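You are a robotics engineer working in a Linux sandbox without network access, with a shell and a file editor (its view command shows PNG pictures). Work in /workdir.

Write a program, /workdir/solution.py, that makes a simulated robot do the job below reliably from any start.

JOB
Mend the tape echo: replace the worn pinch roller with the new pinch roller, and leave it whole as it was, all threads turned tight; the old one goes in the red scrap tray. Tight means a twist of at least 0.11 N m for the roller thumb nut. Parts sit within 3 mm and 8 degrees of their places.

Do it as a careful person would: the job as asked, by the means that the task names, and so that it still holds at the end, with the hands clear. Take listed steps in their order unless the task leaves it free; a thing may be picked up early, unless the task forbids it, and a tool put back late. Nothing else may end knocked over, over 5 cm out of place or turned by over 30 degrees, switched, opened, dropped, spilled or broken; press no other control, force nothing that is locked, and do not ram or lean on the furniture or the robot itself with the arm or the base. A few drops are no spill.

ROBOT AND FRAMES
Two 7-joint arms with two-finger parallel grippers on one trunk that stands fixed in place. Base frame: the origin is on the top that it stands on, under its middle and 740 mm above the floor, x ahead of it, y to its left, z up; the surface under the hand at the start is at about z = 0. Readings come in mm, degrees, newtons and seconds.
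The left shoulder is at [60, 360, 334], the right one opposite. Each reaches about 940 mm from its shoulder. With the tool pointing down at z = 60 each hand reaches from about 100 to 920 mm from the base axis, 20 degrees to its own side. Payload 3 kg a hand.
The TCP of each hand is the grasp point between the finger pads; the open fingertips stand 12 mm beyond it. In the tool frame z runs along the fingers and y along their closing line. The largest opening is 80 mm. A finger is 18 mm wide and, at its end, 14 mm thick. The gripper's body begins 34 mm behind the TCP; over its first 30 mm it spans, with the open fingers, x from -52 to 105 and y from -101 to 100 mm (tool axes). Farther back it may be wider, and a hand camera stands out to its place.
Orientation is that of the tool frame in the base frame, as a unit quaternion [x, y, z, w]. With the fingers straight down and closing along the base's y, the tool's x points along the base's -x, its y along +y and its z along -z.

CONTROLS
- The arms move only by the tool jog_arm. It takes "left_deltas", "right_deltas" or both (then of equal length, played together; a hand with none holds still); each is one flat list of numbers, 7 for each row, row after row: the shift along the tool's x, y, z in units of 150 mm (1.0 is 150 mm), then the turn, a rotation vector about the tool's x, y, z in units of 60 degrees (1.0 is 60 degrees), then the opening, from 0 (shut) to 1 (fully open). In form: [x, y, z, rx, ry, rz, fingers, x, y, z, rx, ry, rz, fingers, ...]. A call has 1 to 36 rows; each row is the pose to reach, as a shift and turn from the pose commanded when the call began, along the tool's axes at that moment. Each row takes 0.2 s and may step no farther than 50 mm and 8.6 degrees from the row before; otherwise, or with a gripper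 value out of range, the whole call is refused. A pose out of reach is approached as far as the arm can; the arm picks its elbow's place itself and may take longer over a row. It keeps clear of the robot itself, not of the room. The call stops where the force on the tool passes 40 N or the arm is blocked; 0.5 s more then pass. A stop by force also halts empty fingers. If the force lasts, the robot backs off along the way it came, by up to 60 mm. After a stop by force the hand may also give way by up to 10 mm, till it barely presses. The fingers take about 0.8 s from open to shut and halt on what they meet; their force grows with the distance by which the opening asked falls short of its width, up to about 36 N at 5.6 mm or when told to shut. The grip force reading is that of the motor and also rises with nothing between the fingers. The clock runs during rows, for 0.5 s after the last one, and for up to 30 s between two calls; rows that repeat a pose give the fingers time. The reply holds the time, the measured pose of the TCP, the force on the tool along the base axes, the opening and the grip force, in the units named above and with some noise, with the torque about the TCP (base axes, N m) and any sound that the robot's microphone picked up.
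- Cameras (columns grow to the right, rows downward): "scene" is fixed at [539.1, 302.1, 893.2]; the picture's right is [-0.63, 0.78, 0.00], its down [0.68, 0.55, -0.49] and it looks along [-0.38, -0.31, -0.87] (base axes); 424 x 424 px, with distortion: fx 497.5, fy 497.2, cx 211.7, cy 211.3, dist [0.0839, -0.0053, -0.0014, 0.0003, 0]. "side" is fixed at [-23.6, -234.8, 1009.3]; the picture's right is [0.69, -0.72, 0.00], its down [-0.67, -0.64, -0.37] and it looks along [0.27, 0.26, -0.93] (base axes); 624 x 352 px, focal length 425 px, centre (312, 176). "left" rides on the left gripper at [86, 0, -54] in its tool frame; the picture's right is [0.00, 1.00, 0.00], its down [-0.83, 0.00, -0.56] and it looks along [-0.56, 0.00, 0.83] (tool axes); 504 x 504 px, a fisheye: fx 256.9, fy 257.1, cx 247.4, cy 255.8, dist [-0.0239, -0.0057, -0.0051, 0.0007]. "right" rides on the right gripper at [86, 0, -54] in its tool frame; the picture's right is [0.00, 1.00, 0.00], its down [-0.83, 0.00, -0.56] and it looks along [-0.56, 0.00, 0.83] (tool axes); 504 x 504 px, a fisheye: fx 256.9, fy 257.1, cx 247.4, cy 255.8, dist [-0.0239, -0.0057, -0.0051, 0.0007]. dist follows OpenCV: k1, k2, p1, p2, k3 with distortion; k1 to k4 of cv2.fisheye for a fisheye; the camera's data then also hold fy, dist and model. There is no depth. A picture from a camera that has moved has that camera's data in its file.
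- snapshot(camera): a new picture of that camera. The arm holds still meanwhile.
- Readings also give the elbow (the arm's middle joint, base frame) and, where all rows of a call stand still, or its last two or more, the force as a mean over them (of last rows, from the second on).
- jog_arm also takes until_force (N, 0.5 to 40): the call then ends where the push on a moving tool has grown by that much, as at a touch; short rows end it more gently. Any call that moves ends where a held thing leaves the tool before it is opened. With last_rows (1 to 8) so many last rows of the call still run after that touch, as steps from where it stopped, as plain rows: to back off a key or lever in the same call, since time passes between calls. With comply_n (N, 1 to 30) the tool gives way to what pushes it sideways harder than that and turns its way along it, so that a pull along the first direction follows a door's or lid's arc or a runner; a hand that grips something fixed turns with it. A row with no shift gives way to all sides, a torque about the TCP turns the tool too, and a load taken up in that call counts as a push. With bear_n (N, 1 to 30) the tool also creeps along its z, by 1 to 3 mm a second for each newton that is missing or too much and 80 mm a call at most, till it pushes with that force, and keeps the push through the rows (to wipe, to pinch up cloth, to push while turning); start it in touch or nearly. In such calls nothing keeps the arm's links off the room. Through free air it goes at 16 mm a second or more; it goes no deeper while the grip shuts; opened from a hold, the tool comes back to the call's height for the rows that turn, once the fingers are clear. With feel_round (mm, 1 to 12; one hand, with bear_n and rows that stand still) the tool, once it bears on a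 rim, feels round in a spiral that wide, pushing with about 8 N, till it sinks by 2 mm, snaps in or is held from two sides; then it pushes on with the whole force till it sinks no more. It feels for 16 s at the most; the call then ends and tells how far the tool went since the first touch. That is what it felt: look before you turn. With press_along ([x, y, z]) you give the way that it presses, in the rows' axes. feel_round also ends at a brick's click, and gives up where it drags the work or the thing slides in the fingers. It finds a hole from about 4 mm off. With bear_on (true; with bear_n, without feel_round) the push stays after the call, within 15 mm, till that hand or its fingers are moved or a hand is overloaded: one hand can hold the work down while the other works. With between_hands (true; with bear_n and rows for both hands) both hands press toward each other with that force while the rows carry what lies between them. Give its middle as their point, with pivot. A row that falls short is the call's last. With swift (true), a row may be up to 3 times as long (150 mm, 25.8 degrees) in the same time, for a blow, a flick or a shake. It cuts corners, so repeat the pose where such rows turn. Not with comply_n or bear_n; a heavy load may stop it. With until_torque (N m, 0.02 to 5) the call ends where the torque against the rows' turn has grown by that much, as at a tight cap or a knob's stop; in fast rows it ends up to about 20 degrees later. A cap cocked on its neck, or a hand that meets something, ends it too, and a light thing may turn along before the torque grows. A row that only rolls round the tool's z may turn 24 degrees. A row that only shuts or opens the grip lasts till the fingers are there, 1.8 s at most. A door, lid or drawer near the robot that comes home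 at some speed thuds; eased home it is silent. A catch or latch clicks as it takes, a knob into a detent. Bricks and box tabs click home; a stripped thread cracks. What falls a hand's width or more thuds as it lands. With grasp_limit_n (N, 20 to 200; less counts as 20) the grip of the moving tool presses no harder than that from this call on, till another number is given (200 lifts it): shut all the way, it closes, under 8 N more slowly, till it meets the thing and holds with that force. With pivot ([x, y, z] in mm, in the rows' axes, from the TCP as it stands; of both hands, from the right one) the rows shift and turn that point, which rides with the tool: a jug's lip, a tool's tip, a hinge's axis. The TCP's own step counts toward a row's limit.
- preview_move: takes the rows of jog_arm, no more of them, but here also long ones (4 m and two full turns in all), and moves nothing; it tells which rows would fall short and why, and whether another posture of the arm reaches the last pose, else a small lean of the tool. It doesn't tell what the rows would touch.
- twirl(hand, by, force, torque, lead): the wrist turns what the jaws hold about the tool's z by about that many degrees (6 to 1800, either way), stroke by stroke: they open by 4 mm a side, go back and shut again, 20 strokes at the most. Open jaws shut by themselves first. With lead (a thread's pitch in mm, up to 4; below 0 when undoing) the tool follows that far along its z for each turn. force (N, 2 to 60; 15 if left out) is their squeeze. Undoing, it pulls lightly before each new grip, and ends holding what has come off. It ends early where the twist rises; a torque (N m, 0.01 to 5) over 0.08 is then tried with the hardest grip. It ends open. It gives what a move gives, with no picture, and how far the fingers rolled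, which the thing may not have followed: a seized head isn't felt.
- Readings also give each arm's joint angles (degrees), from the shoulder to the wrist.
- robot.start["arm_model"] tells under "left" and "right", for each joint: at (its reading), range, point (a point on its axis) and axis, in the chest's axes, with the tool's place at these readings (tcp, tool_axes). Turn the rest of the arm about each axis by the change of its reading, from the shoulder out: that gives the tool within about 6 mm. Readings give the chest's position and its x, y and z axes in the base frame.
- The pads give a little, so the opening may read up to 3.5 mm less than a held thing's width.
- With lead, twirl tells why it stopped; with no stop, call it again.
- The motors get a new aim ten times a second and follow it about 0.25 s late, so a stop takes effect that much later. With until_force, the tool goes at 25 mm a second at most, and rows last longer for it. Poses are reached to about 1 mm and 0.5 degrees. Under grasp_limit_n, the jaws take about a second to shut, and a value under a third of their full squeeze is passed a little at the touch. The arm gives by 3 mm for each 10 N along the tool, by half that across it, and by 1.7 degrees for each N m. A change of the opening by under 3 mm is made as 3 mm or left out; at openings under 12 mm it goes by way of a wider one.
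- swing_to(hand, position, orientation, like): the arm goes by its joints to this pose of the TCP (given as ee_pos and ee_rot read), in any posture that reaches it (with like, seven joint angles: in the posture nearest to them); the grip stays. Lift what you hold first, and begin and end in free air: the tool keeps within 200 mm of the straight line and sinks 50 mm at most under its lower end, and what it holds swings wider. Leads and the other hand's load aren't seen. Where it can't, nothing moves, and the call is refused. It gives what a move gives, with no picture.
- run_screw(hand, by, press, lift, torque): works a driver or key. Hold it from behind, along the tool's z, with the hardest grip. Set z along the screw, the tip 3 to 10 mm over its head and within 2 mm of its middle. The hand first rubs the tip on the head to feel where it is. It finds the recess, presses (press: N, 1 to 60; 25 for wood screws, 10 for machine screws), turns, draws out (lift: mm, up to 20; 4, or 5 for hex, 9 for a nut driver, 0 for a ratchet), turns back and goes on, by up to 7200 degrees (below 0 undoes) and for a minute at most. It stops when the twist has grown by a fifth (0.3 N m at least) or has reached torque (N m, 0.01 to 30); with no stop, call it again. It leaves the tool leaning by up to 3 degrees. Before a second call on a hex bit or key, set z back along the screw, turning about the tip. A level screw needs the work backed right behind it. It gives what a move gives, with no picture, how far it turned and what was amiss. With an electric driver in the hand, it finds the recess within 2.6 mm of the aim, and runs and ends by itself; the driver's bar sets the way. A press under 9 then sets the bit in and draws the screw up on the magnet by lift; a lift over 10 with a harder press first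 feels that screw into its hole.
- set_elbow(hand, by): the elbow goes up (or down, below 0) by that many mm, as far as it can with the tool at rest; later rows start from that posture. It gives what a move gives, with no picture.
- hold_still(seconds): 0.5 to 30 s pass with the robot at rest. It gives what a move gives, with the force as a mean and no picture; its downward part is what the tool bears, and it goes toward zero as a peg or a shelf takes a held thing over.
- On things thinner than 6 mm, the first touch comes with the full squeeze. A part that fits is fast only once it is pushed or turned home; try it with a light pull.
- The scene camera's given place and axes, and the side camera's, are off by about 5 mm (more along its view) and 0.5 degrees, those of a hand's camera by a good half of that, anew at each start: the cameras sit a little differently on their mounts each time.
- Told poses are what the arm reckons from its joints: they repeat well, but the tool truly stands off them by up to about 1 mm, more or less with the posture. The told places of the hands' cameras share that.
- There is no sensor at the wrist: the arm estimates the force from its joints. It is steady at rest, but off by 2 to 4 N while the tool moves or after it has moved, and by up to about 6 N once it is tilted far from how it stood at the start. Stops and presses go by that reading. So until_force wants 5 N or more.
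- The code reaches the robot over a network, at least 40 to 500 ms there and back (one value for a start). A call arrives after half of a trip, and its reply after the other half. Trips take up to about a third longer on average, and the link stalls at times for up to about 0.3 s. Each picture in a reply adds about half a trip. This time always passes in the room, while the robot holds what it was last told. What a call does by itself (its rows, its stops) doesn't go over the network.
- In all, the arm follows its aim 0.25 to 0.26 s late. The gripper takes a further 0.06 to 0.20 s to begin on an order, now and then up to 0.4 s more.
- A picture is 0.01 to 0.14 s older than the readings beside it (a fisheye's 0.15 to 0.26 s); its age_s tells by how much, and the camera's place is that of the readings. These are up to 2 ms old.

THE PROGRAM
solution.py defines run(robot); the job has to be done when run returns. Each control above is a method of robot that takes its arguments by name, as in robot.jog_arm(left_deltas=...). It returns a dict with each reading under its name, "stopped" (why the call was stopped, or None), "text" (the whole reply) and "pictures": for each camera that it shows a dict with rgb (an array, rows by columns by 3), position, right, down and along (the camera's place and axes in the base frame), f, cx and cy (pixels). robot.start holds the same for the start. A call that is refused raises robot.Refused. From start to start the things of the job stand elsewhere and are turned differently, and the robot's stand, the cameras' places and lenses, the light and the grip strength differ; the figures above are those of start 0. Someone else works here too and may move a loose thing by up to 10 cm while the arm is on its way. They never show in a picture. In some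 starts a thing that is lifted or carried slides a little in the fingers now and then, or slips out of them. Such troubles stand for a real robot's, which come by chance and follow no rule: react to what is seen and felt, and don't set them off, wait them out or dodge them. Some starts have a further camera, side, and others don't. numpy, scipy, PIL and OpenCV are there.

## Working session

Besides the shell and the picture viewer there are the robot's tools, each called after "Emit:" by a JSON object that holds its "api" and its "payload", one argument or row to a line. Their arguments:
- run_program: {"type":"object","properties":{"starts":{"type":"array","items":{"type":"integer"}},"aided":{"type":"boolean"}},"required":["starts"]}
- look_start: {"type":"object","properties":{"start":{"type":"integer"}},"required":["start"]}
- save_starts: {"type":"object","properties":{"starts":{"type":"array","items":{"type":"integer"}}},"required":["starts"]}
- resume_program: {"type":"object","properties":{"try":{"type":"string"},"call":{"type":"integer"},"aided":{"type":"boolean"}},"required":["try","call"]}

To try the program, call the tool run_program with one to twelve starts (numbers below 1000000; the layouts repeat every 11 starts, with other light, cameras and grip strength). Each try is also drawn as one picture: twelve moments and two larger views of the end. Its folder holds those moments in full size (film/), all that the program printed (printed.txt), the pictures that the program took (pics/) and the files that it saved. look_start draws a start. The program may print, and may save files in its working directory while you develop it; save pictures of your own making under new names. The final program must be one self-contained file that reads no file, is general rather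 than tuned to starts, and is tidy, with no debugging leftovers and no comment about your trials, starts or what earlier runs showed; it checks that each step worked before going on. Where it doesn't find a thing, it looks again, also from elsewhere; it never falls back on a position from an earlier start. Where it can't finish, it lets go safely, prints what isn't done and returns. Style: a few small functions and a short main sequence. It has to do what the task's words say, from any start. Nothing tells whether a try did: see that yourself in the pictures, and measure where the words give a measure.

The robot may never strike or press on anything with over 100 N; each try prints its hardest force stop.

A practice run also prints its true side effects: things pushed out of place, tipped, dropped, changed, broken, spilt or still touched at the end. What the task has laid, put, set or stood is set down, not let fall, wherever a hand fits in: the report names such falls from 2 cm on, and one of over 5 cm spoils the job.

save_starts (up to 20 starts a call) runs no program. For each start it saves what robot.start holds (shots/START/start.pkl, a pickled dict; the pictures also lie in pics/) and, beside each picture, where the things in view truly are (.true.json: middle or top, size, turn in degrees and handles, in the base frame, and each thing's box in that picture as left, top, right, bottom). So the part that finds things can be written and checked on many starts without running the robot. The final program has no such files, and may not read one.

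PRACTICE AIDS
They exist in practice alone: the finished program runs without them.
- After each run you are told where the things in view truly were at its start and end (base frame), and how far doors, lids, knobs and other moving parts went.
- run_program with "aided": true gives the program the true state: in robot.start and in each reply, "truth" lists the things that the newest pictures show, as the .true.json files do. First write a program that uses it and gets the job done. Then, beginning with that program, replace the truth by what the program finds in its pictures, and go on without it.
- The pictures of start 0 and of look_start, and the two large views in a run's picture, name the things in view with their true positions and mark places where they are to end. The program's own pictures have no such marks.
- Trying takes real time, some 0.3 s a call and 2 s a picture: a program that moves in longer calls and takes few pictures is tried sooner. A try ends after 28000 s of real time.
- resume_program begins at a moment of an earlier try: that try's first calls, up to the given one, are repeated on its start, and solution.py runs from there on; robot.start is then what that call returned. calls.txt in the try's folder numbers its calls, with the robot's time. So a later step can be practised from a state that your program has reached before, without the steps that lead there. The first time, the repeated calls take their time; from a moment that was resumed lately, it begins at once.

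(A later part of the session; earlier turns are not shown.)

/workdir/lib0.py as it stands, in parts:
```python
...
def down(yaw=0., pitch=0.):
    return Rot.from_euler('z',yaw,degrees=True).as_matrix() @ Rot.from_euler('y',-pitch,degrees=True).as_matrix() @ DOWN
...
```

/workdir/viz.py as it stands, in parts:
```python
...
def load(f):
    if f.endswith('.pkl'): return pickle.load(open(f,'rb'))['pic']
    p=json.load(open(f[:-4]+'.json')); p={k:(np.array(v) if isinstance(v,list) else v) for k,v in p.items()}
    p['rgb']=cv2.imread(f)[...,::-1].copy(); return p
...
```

```bash
mkdir -p /workdir/src; cd /workdir/src; cat > a_head.py <<'EOF'
"""Replace the pinch roller of a tape echo.

Lengths are in mm and angles in degrees, in the base frame. A hand's pose is
[x, y, z, yaw, pitch]; a place is [x, y, z]; a frame on the table is [x, y, yaw].
The machine's frame lies in the roller's spindle, u toward its back, v to its left.
"""
from collections import namedtuple

import cv2
import numpy as np
from scipy.optimize import least_squares
from scipy.spatial.transform import Rotation

# width and height; how far over its foot the TCP takes it; its foot's height on the machine
Part = namedtuple("Part", "name width height grip seat")
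HOOD = Part("hood", 22, 77, 75, 62)
NUT = Part("thumb nut", 24, 12, 13.5, 101)
WASHER = Part("washer", 26, 8, 13.5, 92)
WORN = Part("worn roller", 37, 16, 14, 76)
NEW = Part("new roller", 37, 16, 14, 76)

DECK, COVER, SPINDLE_TOP, TRAY_FLOOR, TRAY_RIM = 62, 72, 110, 4, 35
HOOD_MIDDLE = (6, 0)
ON_COVER = {NUT: (87, 15), WASHER: (87, 75), WORN: (87, 145), NEW: (87, 145)}
TRAVEL = 145


class Trouble(Exception):
    """A step did not work."""


def turned(yaw):
    c, s = np.cos(np.radians(yaw)), np.sin(np.radians(yaw))
    return np.array([[c, -s], [s, c]])


def in_base(frame, uv):
    return np.asarray(uv, float) @ turned(frame[2]).T + frame[:2]


def in_frame(frame, xy):
    return (np.asarray(xy, float) - frame[:2]) @ turned(frame[2])


def wrapped(angle, period=360):
    return (angle + period / 2) % period - period / 2


def apart(a, b):
    return float(np.hypot(a[0] - b[0], a[1] - b[1]))


def tool_axes(yaw, pitch):
    """The fingers point down, leaning toward the heading yaw by pitch; the camera trails."""
    return Rotation.from_euler("ZY", [yaw, 180 - pitch], degrees=True)


def raised(pose, z):
    return np.array([pose[0], pose[1], z, pose[3], pose[4]])

EOF
cat > b_arm.py <<'EOF'

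# ---------------------------------------------------------------- the arms

class Arm:
    def __init__(self, robot, side):
        model = robot.start["arm_model"][side]
        self.robot, self.side, self.reply = robot, side, robot.start
        self.shoulder = np.add(robot.start["chest position"], model["point"][0])
        self.roll_sign = -np.sign(np.dot(model["axis"][6], model["tool_axes"][2]))
        self.roll_range = model["range"][6]
        self.out = np.sign(self.shoulder[1])
        self.opening, self.resting = 80, False
        self.take_reading()

    def read(self, name):
        return np.asarray(self.reply[f"{self.side}_{name}"], float)

    def bearing(self, place):
        return np.degrees(np.arctan2(place[1] - self.shoulder[1], place[0] - self.shoulder[0]))

    def take_reading(self):
        """Go on from the measured pose; the wrist joint tells the yaw's whole turns."""
        place, self.axes = self.read("ee_pos"), Rotation.from_quat(self.read("ee_rot"))
        x, y, _ = self.axes.as_matrix().T
        about = self.bearing(place) + self.roll_sign * self.read("joint angles")[6]
        yaw = about + wrapped(np.degrees(np.arctan2(-y[0], y[1])) - about)
        self.pose = np.array([*place, yaw, -np.degrees(np.arcsin(x[2]))])

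    def rows(self, poses):
        rows, last = [], np.zeros(3)
        for pose in poses:
            turn = (self.axes.inv() * tool_axes(*pose[3:])).as_rotvec(degrees=True)
            if np.linalg.norm(turn - last) > 180:
                turn *= 1 - 360 / np.linalg.norm(turn)
            shift, last = self.axes.inv().apply(pose[:3] - self.pose[:3]), turn
            rows += [*shift / 150, *turn / 60, self.opening / 80]
        return {f"{self.side}_deltas": [float(v) for v in rows]}

    def call(self, control, **arguments):
        self.reply = getattr(self.robot, control)(**arguments)
        self.resting = False
        self.take_reading()
        return self.reply["stopped"]

    def follow(self, way, step=35, **options):
        """Move through the poses; False if the hand was stopped or fell short."""
        poses = filled([self.pose, *way], step, 7.5)
        for i in range(0, len(poses), 22):
            batch = poses[i:i + 22]
            stopped = self.call("jog_arm", **self.rows(batch), **options)
            if stopped or np.linalg.norm(self.pose[:3] - batch[-1][:3]) > 5:
                return False
            self.pose = (self.pose + batch[-1]) / 2
            self.axes = Rotation.concatenate([self.axes, tool_axes(*batch[-1][3:])]).mean()
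        return True

    def settle(self, pose):
        for _ in range(4):
            arrived = self.follow([pose], step=10)
            if not arrived or np.linalg.norm(self.read("ee_pos") - pose[:3]) < 0.45:
                break
        return arrived

    def lower(self, pose, force=12):
        """Feel the way to a pose; False if the hand met something. A first stop may be false."""
        for _ in range(2):
            if self.follow([pose], step=5, until_force=force):
                return True
            if "changed by" not in (self.reply["stopped"] or ""):
                break
        return False

    def grip(self, opening):
        self.opening = opening
        self.follow([self.pose, self.pose])

    def holds(self, part):
        return self.opening == 0 and -4 < self.read("opening") - part.width < 2.5

    def can_follow(self, way):
        poses = filled([self.pose, *way], 400, 60)
        return "short" not in self.robot.preview_move(**self.rows(poses))["text"]

    def strain(self, pose):
        """0 for an easy pose, growing toward the ends of the reach and the wrist's roll."""
        along = tool_axes(*pose[3:]).apply([0, 0, 1])
        wrist = pose[:3] - 207 * along - self.shoulder
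        depth = wrist @ along
        span = np.hypot(np.linalg.norm(wrist - depth * along) - 88, depth)
        roll = self.roll_sign * (pose[3] - self.bearing(pose))
        spare = min(roll - self.roll_range[0], self.roll_range[1] - roll)
        return max(0, (330 - span) / 80, (span - 630) / 65) ** 2 + max(0, (40 - spare) / 25) ** 2

    def way_to(self, start, goal, height):
        """Up, across at a height, bent round the arm's own base, and down."""
        across = np.array(filled([raised(start, max(height, start[2])), raised(goal, max(height, goal[2]))], 90, 45))
        offset = across[:, :2] - self.shoulder[:2]
        radius = np.linalg.norm(offset, axis=1)
        least = np.linspace(min(apart(start, self.shoulder), 340), min(radius[-1], 340), len(across) + 1)[1:]
        across[:, :2] += offset * np.maximum(0, least / radius - 1)[:, None]
        return [raised(start, max(height, start[2])), *across, goal]

    def rest(self):
        """Stand high in front of the own shoulder, out of the other arm's way."""
        if not self.resting:
            self.follow([raised(self.pose, max(self.pose[2], 170))])
            goal = np.array([330, self.shoulder[1] + 70 * self.out, 600, 0, 0])
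            for pose in self.way_to(self.pose, goal, 330):
                self.follow([pose], step=45)
            self.resting = True


def filled(way, step, turn):
    """The poses after the first, with more between them so that no step is too long."""
    poses = []
    for a, b in zip(way, way[1:]):
        count = max(1, np.linalg.norm((b - a)[:3]) / step, np.linalg.norm((b - a)[3:]) / turn)
        poses += list(np.linspace(a, b, int(np.ceil(count)) + 1)[1:])
    return poses

EOF
cat > c_room.py <<'EOF'

# ---------------------------------------------------------------- room for the hand

def box(frame, u0, u1, v0, v1, top):
    """An obstacle that stands on the table: middle, yaw, half sizes and height."""
    return [*in_base(frame, [(u0 + u1) / 2, (v0 + v1) / 2]), frame[2], (u1 - u0) / 2, (v1 - v0) / 2, top]


def robot_boxes(arms):
    origin = np.zeros(3)
    boxes = [box(origin, -120, 70, -30, 30, 107), box(origin, -50, 50, -50, 50, 50), box(origin, -80, 20, -22, 22, 900)]
    for arm in arms:
        boxes += [box(np.array([*arm.shoulder[:2], yaw]), -62, 62, -62, 62, 420) for yaw in (0, 45)]
        boxes.append(box(np.array([*arm.shoulder[:2], 0]), -100, 75, -100, 100, 80))
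    return boxes


def machine_boxes(frame):
    return [box(frame, -66, 122, -73, 203, DECK), box(frame, -80, -60, 35, 155, 45),
            box(frame, 62, 112, -20, 186, COVER), box(frame, 0, 40, 55, 190, 80),
            box(frame, 22, 28, -3, 3, 95), box(frame, -3, 3, -3, 3, SPINDLE_TOP)]


def tray_boxes(frame):
    return [box(frame + [0, 0, yaw], 49, 55, -55, 55, TRAY_RIM) for yaw in (0, 90, 180, 270)]


def leaflet_boxes(frame):
    """Steps over the leaning sheet; the frame lies in the middle of its lower edge."""
    return [box(frame, 0.55 * (top - 30), 195, -212, 212, top) for top in range(30, 271, 30)]


def hand_points(opening):
    """Points on the hand in the tool frame: fingers, body, its two attachments, wrist."""
    def block(xs, ys, zs):
        return np.stack(np.meshgrid(xs, ys, zs), -1).reshape(-1, 3)

    pad, ring = opening / 2, np.radians(np.arange(0, 360, 45))
    return np.vstack([
        block([-9, 0, 9], [-pad - 14, -pad - 2, pad + 2, pad + 14], [11, 0]),
        block([-10, 10], [-pad - 21, pad + 21], [-15]), block([-11, 11], [-pad - 28, pad + 28], [-25]),
        block([-22, 22], np.linspace(-101, 101, 13), [-34, -70, -110]),
        block([-52], [-16, 16], [-44, -80]), block([70, 88, 105], [-14, 14], [-49, -78]),
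        *[np.c_[r * np.cos(ring), r * np.sin(ring), np.full(8, z)] for r, z in ((48, -110), (62, -170), (62, -240))]])


def clearance(poses, opening, boxes):
    """For each pose, the hand's least distance from the boxes; below 0 inside one."""
    poses, boxes = np.atleast_2d(poses), np.asarray(boxes)
    axes = Rotation.from_euler("ZY", poses[:, 3:] * [1, -1] + [0, 180], degrees=True).as_matrix()
    points = hand_points(opening) @ axes.transpose(0, 2, 1) + poses[:, None, :3]
    least = np.full(len(poses), np.inf)
    for b in boxes:
        gaps = np.dstack([np.abs(in_frame(b, points[..., :2])) - b[3:5], points[..., 2] - b[5]])
        distance = np.linalg.norm(np.maximum(gaps, 0), axis=2) + np.minimum(gaps.max(axis=2), 0)
        least = np.minimum(least, distance.min(axis=1))
    return least

EOF
cd ..; cat > probe.py <<'EOF'
import sys,json,glob,pickle
src=''.join(open(f'src/{n}.py').read() for n in ['a_head','b_arm','c_room']); exec(src)
class Rb: pass
np.set_printoptions(precision=1,suppress=True,linewidth=200)
from lib0 import down
print(np.allclose(tool_axes(20,15).as_matrix(),down(20,15)))
for i in range(11):
    rb=Rb(); rb.start=pickle.load(open(f'shots/{i}/start.pkl','rb')); arms=[Arm(rb,'left'),Arm(rb,'right')]
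    T={t['name']:t for f in glob.glob(f'shots/{i}/pics/*.true.json') for t in json.load(open(f))['things']}
    h=T['green roller hood']; yaw=h['yaw']+90; m=np.array([*in_base(np.array([*h['centre'][:2],yaw]),[-6,0]),yaw])
    l=T['tape echo leaflet']; lf=np.array([*in_base(np.array([*l['centre'][:2],l['yaw']+90]),[-96,0]),l['yaw']+90])
    t=T['red scrap tray inside']; tf=np.array([*t['top'][:2],t['yaw']])
    B=robot_boxes(arms)+machine_boxes(m)+leaflet_boxes(lf)+tray_boxes(tf)
    for n in ('enamel mug','duct tape','pen pot'):
        if n in T: B.append(box(np.array([*T[n]['centre'][:2],0]),-55,55,-55,55,100))
    print('start',i, arms[0].pose)
    for nm,p,op in (('new',[*T['new pinch roller']['centre'][:2],14],52),('tray',[*tf[:2],18],45)):
        for a in arms:
            out=[]
            for pitch in (0,-15,-30,15):
                P=np.array([[*p,y,pitch] for y in range(-300,300,10)],float)
                c=clearance(P,op,B); s=np.array([a.strain(q) for q in P])
                cost=s+np.maximum(0,(20-c)/17)**2
                k=np.argmin(cost); out.append('p%d y%d c%.0f s%.2f'%(pitch,P[k,3],c[k],s[k]))
            print('   ',nm,a.side,out)
EOF
python3 probe.py
```

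```text
True
start 0 [483.7 -39.5 414.5   0.   -0. ]
    new left ['p0 y-240 c7 s0.00', 'p-15 y-110 c16 s0.03', 'p-30 y-30 c10 s0.64', 'p15 y-240 c19 s0.09']
    new right ['p0 y120 c7 s4.06', 'p-15 y-50 c16 s3.33', 'p-30 y-30 c10 s1.42', 'p15 y130 c16 s3.33']
    tray left ['p0 y-30 c9 s1.50', 'p-15 y-30 c4 s0.43', 'p-30 y-10 c-0 s0.00', 'p15 y-200 c4 s0.44']
    tray right ['p0 y60 c9 s0.00', 'p-15 y60 c4 s0.00', 'p-30 y-10 c-0 s0.00', 'p15 y150 c4 s0.00']
start 1 [597.8 227.2 336.8  -0.   -0. ]
    new left ['p0 y-140 c19 s0.00', 'p-15 y-20 c4 s0.00', 'p-30 y-10 c20 s0.00', 'p15 y-190 c28 s0.00']
    new right ['p0 y180 c17 s5.87', 'p-15 y50 c6 s4.37', 'p-30 y30 c18 s2.08', 'p15 y200 c27 s4.30']
    tray left ['p0 y-60 c9 s4.13', 'p-15 y-10 c4 s2.41', 'p-30 y10 c0 s0.83', 'p15 y-180 c4 s2.46']
    tray right ['p0 y210 c9 s0.12', 'p-15 y210 c4 s0.00', 'p-30 y240 c-0 s0.00', 'p15 y30 c4 s0.00']
start 2 [418.8 390.2 351.6   0.   -0. ]
    new left ['p0 y-30 c-1 s0.23', 'p-15 y-30 c-7 s0.01', 'p-30 y0 c-6 s0.01', 'p15 y-210 c-11 s0.01']
    new right ['p0 y40 c-4 s0.09', 'p-15 y40 c-5 s0.00', 'p-30 y40 c-3 s0.00', 'p15 y40 c-9 s0.37']
    tray left ['p0 y-140 c9 s5.22', 'p-15 y0 c4 s3.46', 'p-30 y20 c0 s1.51', 'p15 y-150 c4 s3.58']
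    tray right ['p0 y40 c9 s0.68', 'p-15 y230 c4 s0.05', 'p-30 y230 c-1 s0.00', 'p15 y90 c4 s0.03']
start 3 [484.7  -26.9  418.8   -0.     0.11]
    new left ['p0 y-110 c21 s1.17', 'p-15 y-200 c25 s0.33', 'p-30 y-210 c19 s0.01', 'p15 y-10 c23 s0.44']
    new right ['p0 y20 c22 s0.09', 'p-15 y-10 c15 s0.00', 'p-30 y150 c19 s0.59', 'p15 y170 c15 s0.00']
    tray left ['p0 y-120 c9 s1.84', 'p-15 y-40 c4 s0.64', 'p-30 y-50 c-0 s0.01', 'p15 y-210 c4 s0.65']
    tray right ['p0 y60 c9 s0.00', 'p-15 y60 c4 s0.00', 'p-30 y40 c-0 s0.00', 'p15 y60 c4 s0.00']
start 4 [473.3 237.8 368.6  -0.   -0. ]
    new left ['p0 y-120 c-3 s0.00', 'p-15 y0 c-1 s0.00', 'p-30 y0 c11 s0.00', 'p15 y-120 c2 s0.00']
    new right ['p0 y200 c-9 s6.43', 'p-15 y10 c-1 s5.23', 'p-30 y0 c11 s3.23', 'p15 y190 c1 s5.23']
    tray left ['p0 y-150 c9 s4.85', 'p-15 y20 c4 s3.11', 'p-30 y10 c0 s1.21', 'p15 y-160 c4 s3.11']
    tray right ['p0 y210 c9 s1.03', 'p-15 y250 c4 s0.16', 'p-30 y240 c-1 s0.00', 'p15 y70 c4 s0.12']
start 5 [549.4  90.6 353.9   0.   -0. ]
    new left ['p0 y-230 c7 s0.00', 'p-15 y-110 c13 s0.00', 'p-30 y-120 c19 s0.05', 'p15 y-220 c11 s0.00']
    new right ['p0 y130 c7 s2.38', 'p-15 y-40 c11 s1.67', 'p-30 y-20 c3 s0.38', 'p15 y140 c11 s1.67']
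    tray left ['p0 y-60 c9 s4.32', 'p-15 y-20 c4 s2.59', 'p-30 y-40 c0 s0.92', 'p15 y-200 c4 s2.61']
    tray right ['p0 y30 c9 s0.00', 'p-15 y30 c4 s0.00', 'p-30 y230 c-0 s0.00', 'p15 y30 c4 s0.00']
start 6 [637.  215.9 346.5   0.   -0. ]
    new left ['p0 y-230 c23 s0.00', 'p-15 y-150 c21 s0.00', 'p-30 y-30 c18 s0.03', 'p15 y-240 c20 s0.00']
    new right ['p0 y60 c38 s3.75', 'p-15 y40 c20 s2.12', 'p-30 y60 c18 s0.79', 'p15 y210 c13 s2.26']
    tray left ['p0 y-60 c9 s5.32', 'p-15 y-60 c4 s3.71', 'p-30 y-50 c-1 s1.60', 'p15 y-160 c4 s4.21']
    tray right ['p0 y120 c9 s0.00', 'p-15 y30 c4 s0.00', 'p-30 y10 c0 s0.00', 'p15 y210 c4 s0.00']
start 7 [484.9 -17.3 383.9  -0.   -0. ]
    new left ['p0 y-240 c67 s11.17', 'p-15 y-250 c47 s7.06', 'p-30 y-260 c13 s4.83', 'p15 y-80 c36 s7.00']
    new right ['p0 y-120 c27 s2.93', 'p-15 y-50 c32 s1.43', 'p-30 y-50 c53 s0.27', 'p15 y120 c66 s1.47']
    tray left ['p0 y-200 c9 s0.03', 'p-15 y-110 c4 s0.00', 'p-30 y-40 c0 s0.00', 'p15 y-200 c4 s0.00']
    tray right ['p0 y160 c9 s0.05', 'p-15 y70 c4 s0.00', 'p-30 y140 c0 s0.00', 'p15 y210 c4 s0.00']
start 8 [552.4 198.1 320.8  -0.   -0. ]
    new left ['p0 y-190 c27 s0.00', 'p-15 y-200 c26 s0.00', 'p-30 y-210 c23 s0.00', 'p15 y-100 c25 s0.00']
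    new right ['p0 y-10 c27 s0.49', 'p-15 y20 c31 s0.01', 'p-30 y60 c16 s0.00', 'p15 y180 c28 s0.02']
    tray left ['p0 y-170 c9 s5.13', 'p-15 y-10 c4 s3.35', 'p-30 y-20 c-0 s1.41', 'p15 y-180 c4 s3.38']
    tray right ['p0 y190 c9 s0.00', 'p-15 y200 c4 s0.00', 'p-30 y230 c-1 s0.00', 'p15 y100 c4 s0.00']
start 9 [526.6  -2.1 379.9   0.   -0. ]
    new left ['p0 y0 c9 s0.01', 'p-15 y-190 c4 s0.00', 'p-30 y-20 c-5 s0.00', 'p15 y0 c4 s0.01']
    new right ['p0 y10 c10 s1.35', 'p-15 y140 c1 s0.75', 'p-30 y10 c-5 s0.28', 'p15 y0 c4 s1.42']
    tray left ['p0 y-140 c9 s4.22', 'p-15 y-90 c4 s2.50', 'p-30 y-70 c0 s0.85', 'p15 y-240 c4 s2.58']
    tray right ['p0 y130 c9 s0.00', 'p-15 y40 c4 s0.00', 'p-30 y200 c-0 s0.00', 'p15 y40 c4 s0.00']
start 10 [484.6  25.9 400.8   0.   -0. ]
    new left ['p0 y-180 c22 s0.60', 'p-15 y10 c6 s0.84', 'p-30 y20 c16 s1.11', 'p15 y-140 c15 s0.22']
    new right ['p0 y150 c19 s5.82', 'p-15 y-40 c15 s4.46', 'p-30 y-10 c14 s2.05', 'p15 y160 c23 s4.26']
    tray left ['p0 y-70 c7 s4.10', 'p-15 y-50 c4 s2.38', 'p-30 y-30 c-0 s0.85', 'p15 y-220 c4 s2.40']
    tray right ['p0 y120 c9 s0.00', 'p-15 y120 c4 s0.00', 'p-30 y10 c0 s0.00', 'p15 y120 c4 s0.00']
```

```bash
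cd /workdir; ls; ls src runs; cat src/a_head.py; cat src/b_arm.py; cat src/c_room.py
```

```text
kin.py
lib0.py
pics
probe.py
runs
shots
solution.py
src
start0
tmp
viz.py
runs:
002_start0
003_start0
004_start0
005_start0
006_start11
006_start12
006_start13
006_start14
006_start15
006_start16
006_start17
006_start18
006_start19
006_start20
006_start21
007_start1
007_start3
007_start7
008_start0
009_start0

src:
a_head.py
b_arm.py
c_room.py
"""Replace the pinch roller of a tape echo.

Lengths are in mm and angles in degrees, in the base frame. A hand's pose is
[x, y, z, yaw, pitch]; a place is [x, y, z]; a frame on the table is [x, y, yaw].
The machine's frame lies in the roller's spindle, u toward its back, v to its left.
"""
from collections import namedtuple

import cv2
import numpy as np
from scipy.optimize import least_squares
from scipy.spatial.transform import Rotation

# width and height; how far over its foot the TCP takes it; its foot's height on the machine
Part = namedtuple("Part", "name width height grip seat")
HOOD = Part("hood", 22, 77, 75, 62)
NUT = Part("thumb nut", 24, 12, 13.5, 101)
WASHER = Part("washer", 26, 8, 13.5, 92)
WORN = Part("worn roller", 37, 16, 14, 76)
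NEW = Part("new roller", 37, 16, 14, 76)

DECK, COVER, SPINDLE_TOP, TRAY_FLOOR, TRAY_RIM = 62, 72, 110, 4, 35
HOOD_MIDDLE = (6, 0)
ON_COVER = {NUT: (87, 15), WASHER: (87, 75), WORN: (87, 145), NEW: (87, 145)}
TRAVEL = 145


class Trouble(Exception):
    """A step did not work."""


def turned(yaw):
    c, s = np.cos(np.radians(yaw)), np.sin(np.radians(yaw))
    return np.array([[c, -s], [s, c]])


def in_base(frame, uv):
    return np.asarray(uv, float) @ turned(frame[2]).T + frame[:2]


def in_frame(frame, xy):
    return (np.asarray(xy, float) - frame[:2]) @ turned(frame[2])


def wrapped(angle, period=360):
    return (angle + period / 2) % period - period / 2


def apart(a, b):
    return float(np.hypot(a[0] - b[0], a[1] - b[1]))


def tool_axes(yaw, pitch):
    """The fingers point down, leaning toward the heading yaw by pitch; the camera trails."""
    return Rotation.from_euler("ZY", [yaw, 180 - pitch], degrees=True)


def raised(pose, z):
    return np.array([pose[0], pose[1], z, pose[3], pose[4]])


# ---------------------------------------------------------------- the arms

class Arm:
    def __init__(self, robot, side):
        model = robot.start["arm_model"][side]
        self.robot, self.side, self.reply = robot, side, robot.start
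        self.shoulder = np.add(robot.start["chest position"], model["point"][0])
        self.roll_sign = -np.sign(np.dot(model["axis"][6], model["tool_axes"][2]))
        self.roll_range = model["range"][6]
        self.out = np.sign(self.shoulder[1])
        self.opening, self.resting = 80, False
        self.take_reading()

    def read(self, name):
        return np.asarray(self.reply[f"{self.side}_{name}"], float)

    def bearing(self, place):
        return np.degrees(np.arctan2(place[1] - self.shoulder[1], place[0] - self.shoulder[0]))

    def take_reading(self):
        """Go on from the measured pose; the wrist joint tells the yaw's whole turns."""
        place, self.axes = self.read("ee_pos"), Rotation.from_quat(self.read("ee_rot"))
        x, y, _ = self.axes.as_matrix().T
        about = self.bearing(place) + self.roll_sign * self.read("joint angles")[6]
        yaw = about + wrapped(np.degrees(np.arctan2(-y[0], y[1])) - about)
        self.pose = np.array([*place, yaw, -np.degrees(np.arcsin(x[2]))])

    def rows(self, poses):
        rows, last = [], np.zeros(3)
        for pose in poses:
            turn = (self.axes.inv() * tool_axes(*pose[3:])).as_rotvec(degrees=True)
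            if np.linalg.norm(turn - last) > 180:
                turn *= 1 - 360 / np.linalg.norm(turn)
            shift, last = self.axes.inv().apply(pose[:3] - self.pose[:3]), turn
            rows += [*shift / 150, *turn / 60, self.opening / 80]
        return {f"{self.side}_deltas": [float(v) for v in rows]}

    def call(self, control, **arguments):
        self.reply = getattr(self.robot, control)(**arguments)
        self.resting = False
        self.take_reading()
        return self.reply["stopped"]

    def follow(self, way, step=35, **options):
        """Move through the poses; False if the hand was stopped or fell short."""
        poses = filled([self.pose, *way], step, 7.5)
        for i in range(0, len(poses), 22):
            batch = poses[i:i + 22]
            stopped = self.call("jog_arm", **self.rows(batch), **options)
            if stopped or np.linalg.norm(self.pose[:3] - batch[-1][:3]) > 5:
                return False
            self.pose = (self.pose + batch[-1]) / 2
            self.axes = Rotation.concatenate([self.axes, tool_axes(*batch[-1][3:])]).mean()
        return True

    def settle(self, pose):
        for _ in range(4):
            arrived = self.follow([pose], step=10)
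            if not arrived or np.linalg.norm(self.read("ee_pos") - pose[:3]) < 0.45:
                break
        return arrived

    def lower(self, pose, force=12):
        """Feel the way to a pose; False if the hand met something. A first stop may be false."""
        for _ in range(2):
            if self.follow([pose], step=5, until_force=force):
                return True
            if "changed by" not in (self.reply["stopped"] or ""):
                break
        return False

    def grip(self, opening):
        self.opening = opening
        self.follow([self.pose, self.pose])

    def holds(self, part):
        return self.opening == 0 and -4 < self.read("opening") - part.width < 2.5

    def can_follow(self, way):
        poses = filled([self.pose, *way], 400, 60)
        return "short" not in self.robot.preview_move(**self.rows(poses))["text"]

    def strain(self, pose):
        """0 for an easy pose, growing toward the ends of the reach and the wrist's roll."""
        along = tool_axes(*pose[3:]).apply([0, 0, 1])
        wrist = pose[:3] - 207 * along - self.shoulder
        depth = wrist @ along
        span = np.hypot(np.linalg.norm(wrist - depth * along) - 88, depth)
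        roll = self.roll_sign * (pose[3] - self.bearing(pose))
        spare = min(roll - self.roll_range[0], self.roll_range[1] - roll)
        return max(0, (330 - span) / 80, (span - 630) / 65) ** 2 + max(0, (40 - spare) / 25) ** 2

    def way_to(self, start, goal, height):
        """Up, across at a height, bent round the arm's own base, and down."""
        across = np.array(filled([raised(start, max(height, start[2])), raised(goal, max(height, goal[2]))], 90, 45))
        offset = across[:, :2] - self.shoulder[:2]
        radius = np.linalg.norm(offset, axis=1)
        least = np.linspace(min(apart(start, self.shoulder), 340), min(radius[-1], 340), len(across) + 1)[1:]
        across[:, :2] += offset * np.maximum(0, least / radius - 1)[:, None]
        return [raised(start, max(height, start[2])), *across, goal]

    def rest(self):
        """Stand high in front of the own shoulder, out of the other arm's way."""
        if not self.resting:
            self.follow([raised(self.pose, max(self.pose[2], 170))])
            goal = np.array([330, self.shoulder[1] + 70 * self.out, 600, 0, 0])
            for pose in self.way_to(self.pose, goal, 330):
                self.follow([pose], step=45)
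            self.resting = True


def filled(way, step, turn):
    """The poses after the first, with more between them so that no step is too long."""
    poses = []
    for a, b in zip(way, way[1:]):
        count = max(1, np.linalg.norm((b - a)[:3]) / step, np.linalg.norm((b - a)[3:]) / turn)
        poses += list(np.linspace(a, b, int(np.ceil(count)) + 1)[1:])
    return poses


# ---------------------------------------------------------------- room for the hand

def box(frame, u0, u1, v0, v1, top):
    """An obstacle that stands on the table: middle, yaw, half sizes and height."""
    return [*in_base(frame, [(u0 + u1) / 2, (v0 + v1) / 2]), frame[2], (u1 - u0) / 2, (v1 - v0) / 2, top]


def robot_boxes(arms):
    origin = np.zeros(3)
    boxes = [box(origin, -120, 70, -30, 30, 107), box(origin, -50, 50, -50, 50, 50), box(origin, -80, 20, -22, 22, 900)]
    for arm in arms:
        boxes += [box(np.array([*arm.shoulder[:2], yaw]), -62, 62, -62, 62, 420) for yaw in (0, 45)]
        boxes.append(box(np.array([*arm.shoulder[:2], 0]), -100, 75, -100, 100, 80))
    return boxes


def machine_boxes(frame):
    return [box(frame, -66, 122, -73, 203, DECK), box(frame, -80, -60, 35, 155, 45),
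            box(frame, 62, 112, -20, 186, COVER), box(frame, 0, 40, 55, 190, 80),
            box(frame, 22, 28, -3, 3, 95), box(frame, -3, 3, -3, 3, SPINDLE_TOP)]


def tray_boxes(frame):
    return [box(frame + [0, 0, yaw], 49, 55, -55, 55, TRAY_RIM) for yaw in (0, 90, 180, 270)]


def leaflet_boxes(frame):
    """Steps over the leaning sheet; the frame lies in the middle of its lower edge."""
    return [box(frame, 0.55 * (top - 30), 195, -212, 212, top) for top in range(30, 271, 30)]


def hand_points(opening):
    """Points on the hand in the tool frame: fingers, body, its two attachments, wrist."""
    def block(xs, ys, zs):
        return np.stack(np.meshgrid(xs, ys, zs), -1).reshape(-1, 3)

    pad, ring = opening / 2, np.radians(np.arange(0, 360, 45))
    return np.vstack([
        block([-9, 0, 9], [-pad - 14, -pad - 2, pad + 2, pad + 14], [11, 0]),
        block([-10, 10], [-pad - 21, pad + 21], [-15]), block([-11, 11], [-pad - 28, pad + 28], [-25]),
        block([-22, 22], np.linspace(-101, 101, 13), [-34, -70, -110]),
        block([-52], [-16, 16], [-44, -80]), block([70, 88, 105], [-14, 14], [-49, -78]),
        *[np.c_[r * np.cos(ring), r * np.sin(ring), np.full(8, z)] for r, z in ((48, -110), (62, -170), (62, -240))]])


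def clearance(poses, opening, boxes):
    """For each pose, the hand's least distance from the boxes; below 0 inside one."""
    poses, boxes = np.atleast_2d(poses), np.asarray(boxes)
    axes = Rotation.from_euler("ZY", poses[:, 3:] * [1, -1] + [0, 180], degrees=True).as_matrix()
    points = hand_points(opening) @ axes.transpose(0, 2, 1) + poses[:, None, :3]
    least = np.full(len(poses), np.inf)
    for b in boxes:
        gaps = np.dstack([np.abs(in_frame(b, points[..., :2])) - b[3:5], points[..., 2] - b[5]])
        distance = np.linalg.norm(np.maximum(gaps, 0), axis=2) + np.minimum(gaps.max(axis=2), 0)
        least = np.minimum(least, distance.min(axis=1))
    return least
```

```bash
cd /workdir; cat lib0.py; cat viz.py; cat kin.py; cat probe.py; cat solution.py
```

```text
import numpy as np, cv2, pickle
from scipy.spatial.transform import Rotation as Rot
DOWN = np.array([[-1.,0,0],[0,1,0],[0,0,-1]])
def down(yaw=0., pitch=0.):
    return Rot.from_euler('z',yaw,degrees=True).as_matrix() @ Rot.from_euler('y',-pitch,degrees=True).as_matrix() @ DOWN
class Arm:
    def __init__(s, robot, name):
        s.robot, s.name, s.r = robot, name, robot.start
        s.grip = min(1,s.r[name+'_opening']/80)
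        s.n=0
    def get(s,k): return np.array(s.r[s.name+'_'+k],float)
    @property
    def pos(s): return s.get('ee_pos')
    @property
    def rot(s): return Rot.from_quat(s.get('ee_rot')).as_matrix()
    def show(s,tag=''):
        log(tag, 't',s.r['time'], s.name, 'pos',s.pos,'rv',np.round(Rot.from_matrix(s.rot@DOWN.T).as_rotvec(degrees=True),2),'F',s.get('wrist_force'),'T',s.get('ft_torque'),'op',s.get('opening'),'gf',s.get('finger_force'),'stop',s.r['stopped'],'q',s.get('joint angles'))
    def move(s,pos=None,rot=None,grip=None,step=40.,turn=8.,hold=0,**kw):
        p0,R0=s.pos,s.rot
        pos=p0 if pos is None else np.array(pos,float); rot=R0 if rot is None else rot
        if grip is not None: s.grip=grip
        d=R0.T@(pos-p0); rv=Rot.from_matrix(R0.T@rot).as_rotvec(degrees=True)
        n=int(max(1,np.ceil(np.linalg.norm(d)/step),np.ceil(np.linalg.norm(rv)/turn)))
        rows=[[*(d*min(1,k/n)/150),*(rv*min(1,k/n)/60),s.grip] for k in range(1,n+1+hold)]
        s.r=s.robot.jog_arm(**{s.name+'_deltas':[float(v) for r in rows for v in r]},**kw)
        s.show('move')
        return s.r
    def snap(s,tag=None,cam=None):
        r=s.robot.snapshot(camera=cam or s.name)
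        p=r['pictures'][cam or s.name]
        if tag: pickle.dump(dict(pic=p,truth=r.get('truth'),r={k:v for k,v in r.items() if k!='pictures'}),open(tag+'.pkl','wb'))
        return p
def truth(r,name):
    t=r['truth']
    t=t['things'] if isinstance(t,dict) else t
    for x in t:
        if x['name']==name: return x
np.set_printoptions(precision=2,suppress=True,linewidth=250)
def log(*a):
    with open('log.txt','a') as f: print(*a,file=f)
def brief(t): return [l for l in t.split('\n') if not l.startswith(('left_','right_','chest'))]
def campose(c,yaw,pitch):
    R=down(yaw,pitch); return np.array(c)-R@np.array([86,0,-54]),R
def tr(robot,names=('nut','washer','roller'),cam='left'):
    t=robot.snapshot(camera=cam)['truth']
    for x in t:
        if any(n in x['name'] for n in names) and 'hood' not in x['name']: log('    ',x)
import numpy as np, cv2, pickle, json
def project(p, X):
    X=np.asarray(X,float); d=X-np.array(p['position'])
    x,y,z=d@np.array(p['right']),d@np.array(p['down']),d@np.array(p['along'])
    k=np.array(p.get('dist',[0]*5)); fy=p.get('fy',p['f'])
    if p.get('model')=='fisheye':
        r=np.hypot(x,y); t=np.arctan2(r,z); t2=t*t
        s=t*(1+t2*(k[0]+t2*(k[1]+t2*(k[2]+t2*k[3]))))/np.maximum(r,1e-9)
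        u,v=x*s,y*s
    else:
        a,b=x/z,y/z; r2=a*a+b*b; s=1+r2*(k[0]+r2*(k[1]+r2*k[4]))
        u=a*s+2*k[2]*a*b+k[3]*(r2+2*a*a); v=b*s+k[2]*(r2+2*b*b)+2*k[3]*a*b
    return np.stack([p['f']*u+p['cx'],fy*v+p['cy']],-1)
def plane(p,o,ex,ey,w,h,res):
    gx,gy=np.meshgrid(np.arange(-w/2,w/2,res),np.arange(-h/2,h/2,res))
    X=np.array(o,float)+gx[...,None]*np.array(ex,float)+gy[...,None]*np.array(ey,float)
    uv=project(p,X).astype(np.float32)
    return cv2.remap(p['rgb'],uv[...,0],uv[...,1],cv2.INTER_CUBIC)
def persp(p,target,fov,n=700,up=(0,0,1)):
    c=np.array(p['position']); a=np.array(target,float)-c; a/=np.linalg.norm(a)
    r=np.cross(a,up); r/=np.linalg.norm(r); d=np.cross(a,r)
    w=2*np.tan(np.radians(fov/2))*100
    return plane(p,c+100*a,r,d,w,w,w/n)[:n,:n]
def load(f):
    if f.endswith('.pkl'): return pickle.load(open(f,'rb'))['pic']
    p=json.load(open(f[:-4]+'.json')); p={k:(np.array(v) if isinstance(v,list) else v) for k,v in p.items()}
    p['rgb']=cv2.imread(f)[...,::-1].copy(); return p
def gain(im,g=0.7):
    f=im.astype(np.float32); f/=np.percentile(f,99.5)+1e-6
    return (np.clip(f,0,1)**g*255).astype(np.uint8)
def save(f,im): cv2.imwrite(f,np.ascontiguousarray(im[...,::-1]))
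def grid(ims,n):
    h=max(i.shape[0] for i in ims); w=max(i.shape[1] for i in ims)
    ims=[cv2.copyMakeBorder(i,0,h-i.shape[0],0,w-i.shape[1],cv2.BORDER_CONSTANT) for i in ims]
    while len(ims)%n: ims.append(np.zeros_like(ims[0]))
    return np.vstack([np.hstack(ims[i:i+n]) for i in range(0,len(ims),n)])
def ruled(p,o,ex,ey,w,h,res,step=20,g=0.6):
    im=gain(plane(p,o,ex,ey,w,h,res),g).copy()
    for k in range(-int(w/2)//step*step,int(w/2),step):
        x=int((w/2+k)/res); cv2.putText(im,str(k),(x-10,12),0,0.35,(255,255,0))
        for j in range(-int(h/2)//step*step,int(h/2),step): cv2.circle(im,(x,int((h/2+j)/res)),1,(255,0,0),-1)
    for j in range(-int(h/2)//step*step,int(h/2),step): cv2.putText(im,str(j),(2,int((h/2+j)/res)+4),0,0.35,(255,255,0))
    return im
import numpy as np
from scipy.spatial.transform import Rotation as Rot
class Kin:
    def __init__(s,start,hand):
        m=start['arm_model'][hand]; o=np.array(start['chest position'])
        s.at=np.array(m['at']); s.rng=np.array(m['range']); s.pt=np.array(m['point'])+o
        s.ax=np.array(m['axis']); s.ax/=np.linalg.norm(s.ax,axis=1)[:,None]
        s.tcp=np.array(m['tcp'])+o; s.R=np.array(m['tool_axes']).T
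    def fk(s,q):
        R=np.eye(3); t=np.zeros(3); pts=[]; axs=[]
        Rs=Rot.from_rotvec(s.ax*np.radians(q-s.at)[:,None]).as_matrix()
        for i in range(7):
            pts.append(R@s.pt[i]+t); axs.append(R@s.ax[i])
            t=t+R@(s.pt[i]-Rs[i]@s.pt[i]); R=R@Rs[i]
        return R@s.tcp+t,R@s.R,np.array(pts),np.array(axs)
    def ik(s,p,R,q,margin=0,it=60):
        q=np.array(q,float)
        for _ in range(it):
            P,Q,pts,axs=s.fk(q)
            e=np.r_[p-P,200*Rot.from_matrix(R@Q.T).as_rotvec()]
            if np.linalg.norm(e)<0.3: return q
            J=np.vstack([np.cross(axs,P-pts).T,200*axs.T])
            for _ in range(3):
                dq=np.degrees(J.T@np.linalg.solve(J@J.T+100*np.eye(6),e))
                bad=((q>=s.rng[:,1]-margin)&(dq>0))|((q<=s.rng[:,0]+margin)&(dq<0))
                if not bad.any(): break
                J[:,bad]=0
            q=np.clip(q+dq*min(1,20/np.abs(dq).max()),s.rng[:,0]+margin,s.rng[:,1]-margin)
import sys,json,glob,pickle
src=''.join(open(f'src/{n}.py').read() for n in ['a_head','b_arm','c_room']); exec(src)
class Rb: pass
np.set_printoptions(precision=1,suppress=True,linewidth=200)
from lib0 import down
print(np.allclose(tool_axes(20,15).as_matrix(),down(20,15)))
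for i in range(11):
    rb=Rb(); rb.start=pickle.load(open(f'shots/{i}/start.pkl','rb')); arms=[Arm(rb,'left'),Arm(rb,'right')]
    T={t['name']:t for f in glob.glob(f'shots/{i}/pics/*.true.json') for t in json.load(open(f))['things']}
    h=T['green roller hood']; yaw=h['yaw']+90; m=np.array([*in_base(np.array([*h['centre'][:2],yaw]),[-6,0]),yaw])
    l=T['tape echo leaflet']; lf=np.array([*in_base(np.array([*l['centre'][:2],l['yaw']+90]),[-96,0]),l['yaw']+90])
    t=T['red scrap tray inside']; tf=np.array([*t['top'][:2],t['yaw']])
    B=robot_boxes(arms)+machine_boxes(m)+leaflet_boxes(lf)+tray_boxes(tf)
    for n in ('enamel mug','duct tape','pen pot'):
        if n in T: B.append(box(np.array([*T[n]['centre'][:2],0]),-55,55,-55,55,100))
    print('start',i, arms[0].pose)
    for nm,p,op in (('new',[*T['new pinch roller']['centre'][:2],14],52),('tray',[*tf[:2],18],45)):
        for a in arms:
            out=[]
            for pitch in (0,-15,-30,15):
                P=np.array([[*p,y,pitch] for y in range(-300,300,10)],float)
                c=clearance(P,op,B); s=np.array([a.strain(q) for q in P])
                cost=s+np.maximum(0,(20-c)/17)**2
                k=np.argmin(cost); out.append('p%d y%d c%.0f s%.2f'%(pitch,P[k,3],c[k],s[k]))
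            print('   ',nm,a.side,out)
import numpy as np, cv2, pickle
from scipy.spatial.transform import Rotation as Rot
DOWN = np.array([[-1.,0,0],[0,1,0],[0,0,-1]])
def down(yaw=0., pitch=0.):
    return Rot.from_euler('z',yaw,degrees=True).as_matrix() @ Rot.from_euler('y',-pitch,degrees=True).as_matrix() @ DOWN
class Arm:
    def __init__(s, robot, name):
        s.robot, s.name, s.r = robot, name, robot.start
        s.grip = min(1,s.r[name+'_opening']/80)
        s.n=0
    def get(s,k): return np.array(s.r[s.name+'_'+k],float)
    @property
    def pos(s): return s.get('ee_pos')
    @property
    def rot(s): return Rot.from_quat(s.get('ee_rot')).as_matrix()
    def show(s,tag=''):
        log(tag, 't',s.r['time'], s.name, 'pos',s.pos,'rv',np.round(Rot.from_matrix(s.rot@DOWN.T).as_rotvec(degrees=True),2),'F',s.get('wrist_force'),'T',s.get('ft_torque'),'op',s.get('opening'),'gf',s.get('finger_force'),'stop',s.r['stopped'],'q',s.get('joint angles'))
    def move(s,pos=None,rot=None,grip=None,step=40.,turn=8.,hold=0,**kw):
        p0,R0=s.pos,s.rot
        pos=p0 if pos is None else np.array(pos,float); rot=R0 if rot is None else rot
        if grip is not None: s.grip=grip
        d=R0.T@(pos-p0); rv=Rot.from_matrix(R0.T@rot).as_rotvec(degrees=True)
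        n=int(max(1,np.ceil(np.linalg.norm(d)/step),np.ceil(np.linalg.norm(rv)/turn)))
        rows=[[*(d*min(1,k/n)/150),*(rv*min(1,k/n)/60),s.grip] for k in range(1,n+1+hold)]
        s.r=s.robot.jog_arm(**{s.name+'_deltas':[float(v) for r in rows for v in r]},**kw)
        s.show('move')
        return s.r
    def snap(s,tag=None,cam=None):
        r=s.robot.snapshot(camera=cam or s.name)
        p=r['pictures'][cam or s.name]
        if tag: pickle.dump(dict(pic=p,truth=r.get('truth'),r={k:v for k,v in r.items() if k!='pictures'}),open(tag+'.pkl','wb'))
        return p
def truth(r,name):
    t=r['truth']
    t=t['things'] if isinstance(t,dict) else t
    for x in t:
        if x['name']==name: return x
np.set_printoptions(precision=2,suppress=True,linewidth=250)
def log(*a):
    with open('log.txt','a') as f: print(*a,file=f)
def brief(t): return [l for l in t.split('\n') if not l.startswith(('left_','right_','chest'))]
def campose(c,yaw,pitch):
    R=down(yaw,pitch); return np.array(c)-R@np.array([86,0,-54]),R
def tr(robot,names=('nut','washer','roller'),cam='left'):
    t=robot.snapshot(camera=cam)['truth']
    for x in t:
        if any(n in x['name'] for n in names) and 'hood' not in x['name']: log('    ',x)
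def run(robot):
    L=Arm(robot,'left'); R=Arm(robot,'right')
    for T in (0.12,0.16,0.16,0.2,0.25,0.3,0.4,0.5,0.7,1.0):
        L.r=robot.twirl(hand='left',by=90,lead=1.0,force=20,torque=T); L.show('twirl'); log(T,brief(L.r['text'])); tr(robot,('nut',))
    L.move(L.pos+[0,0,30],grip=0.6)
```

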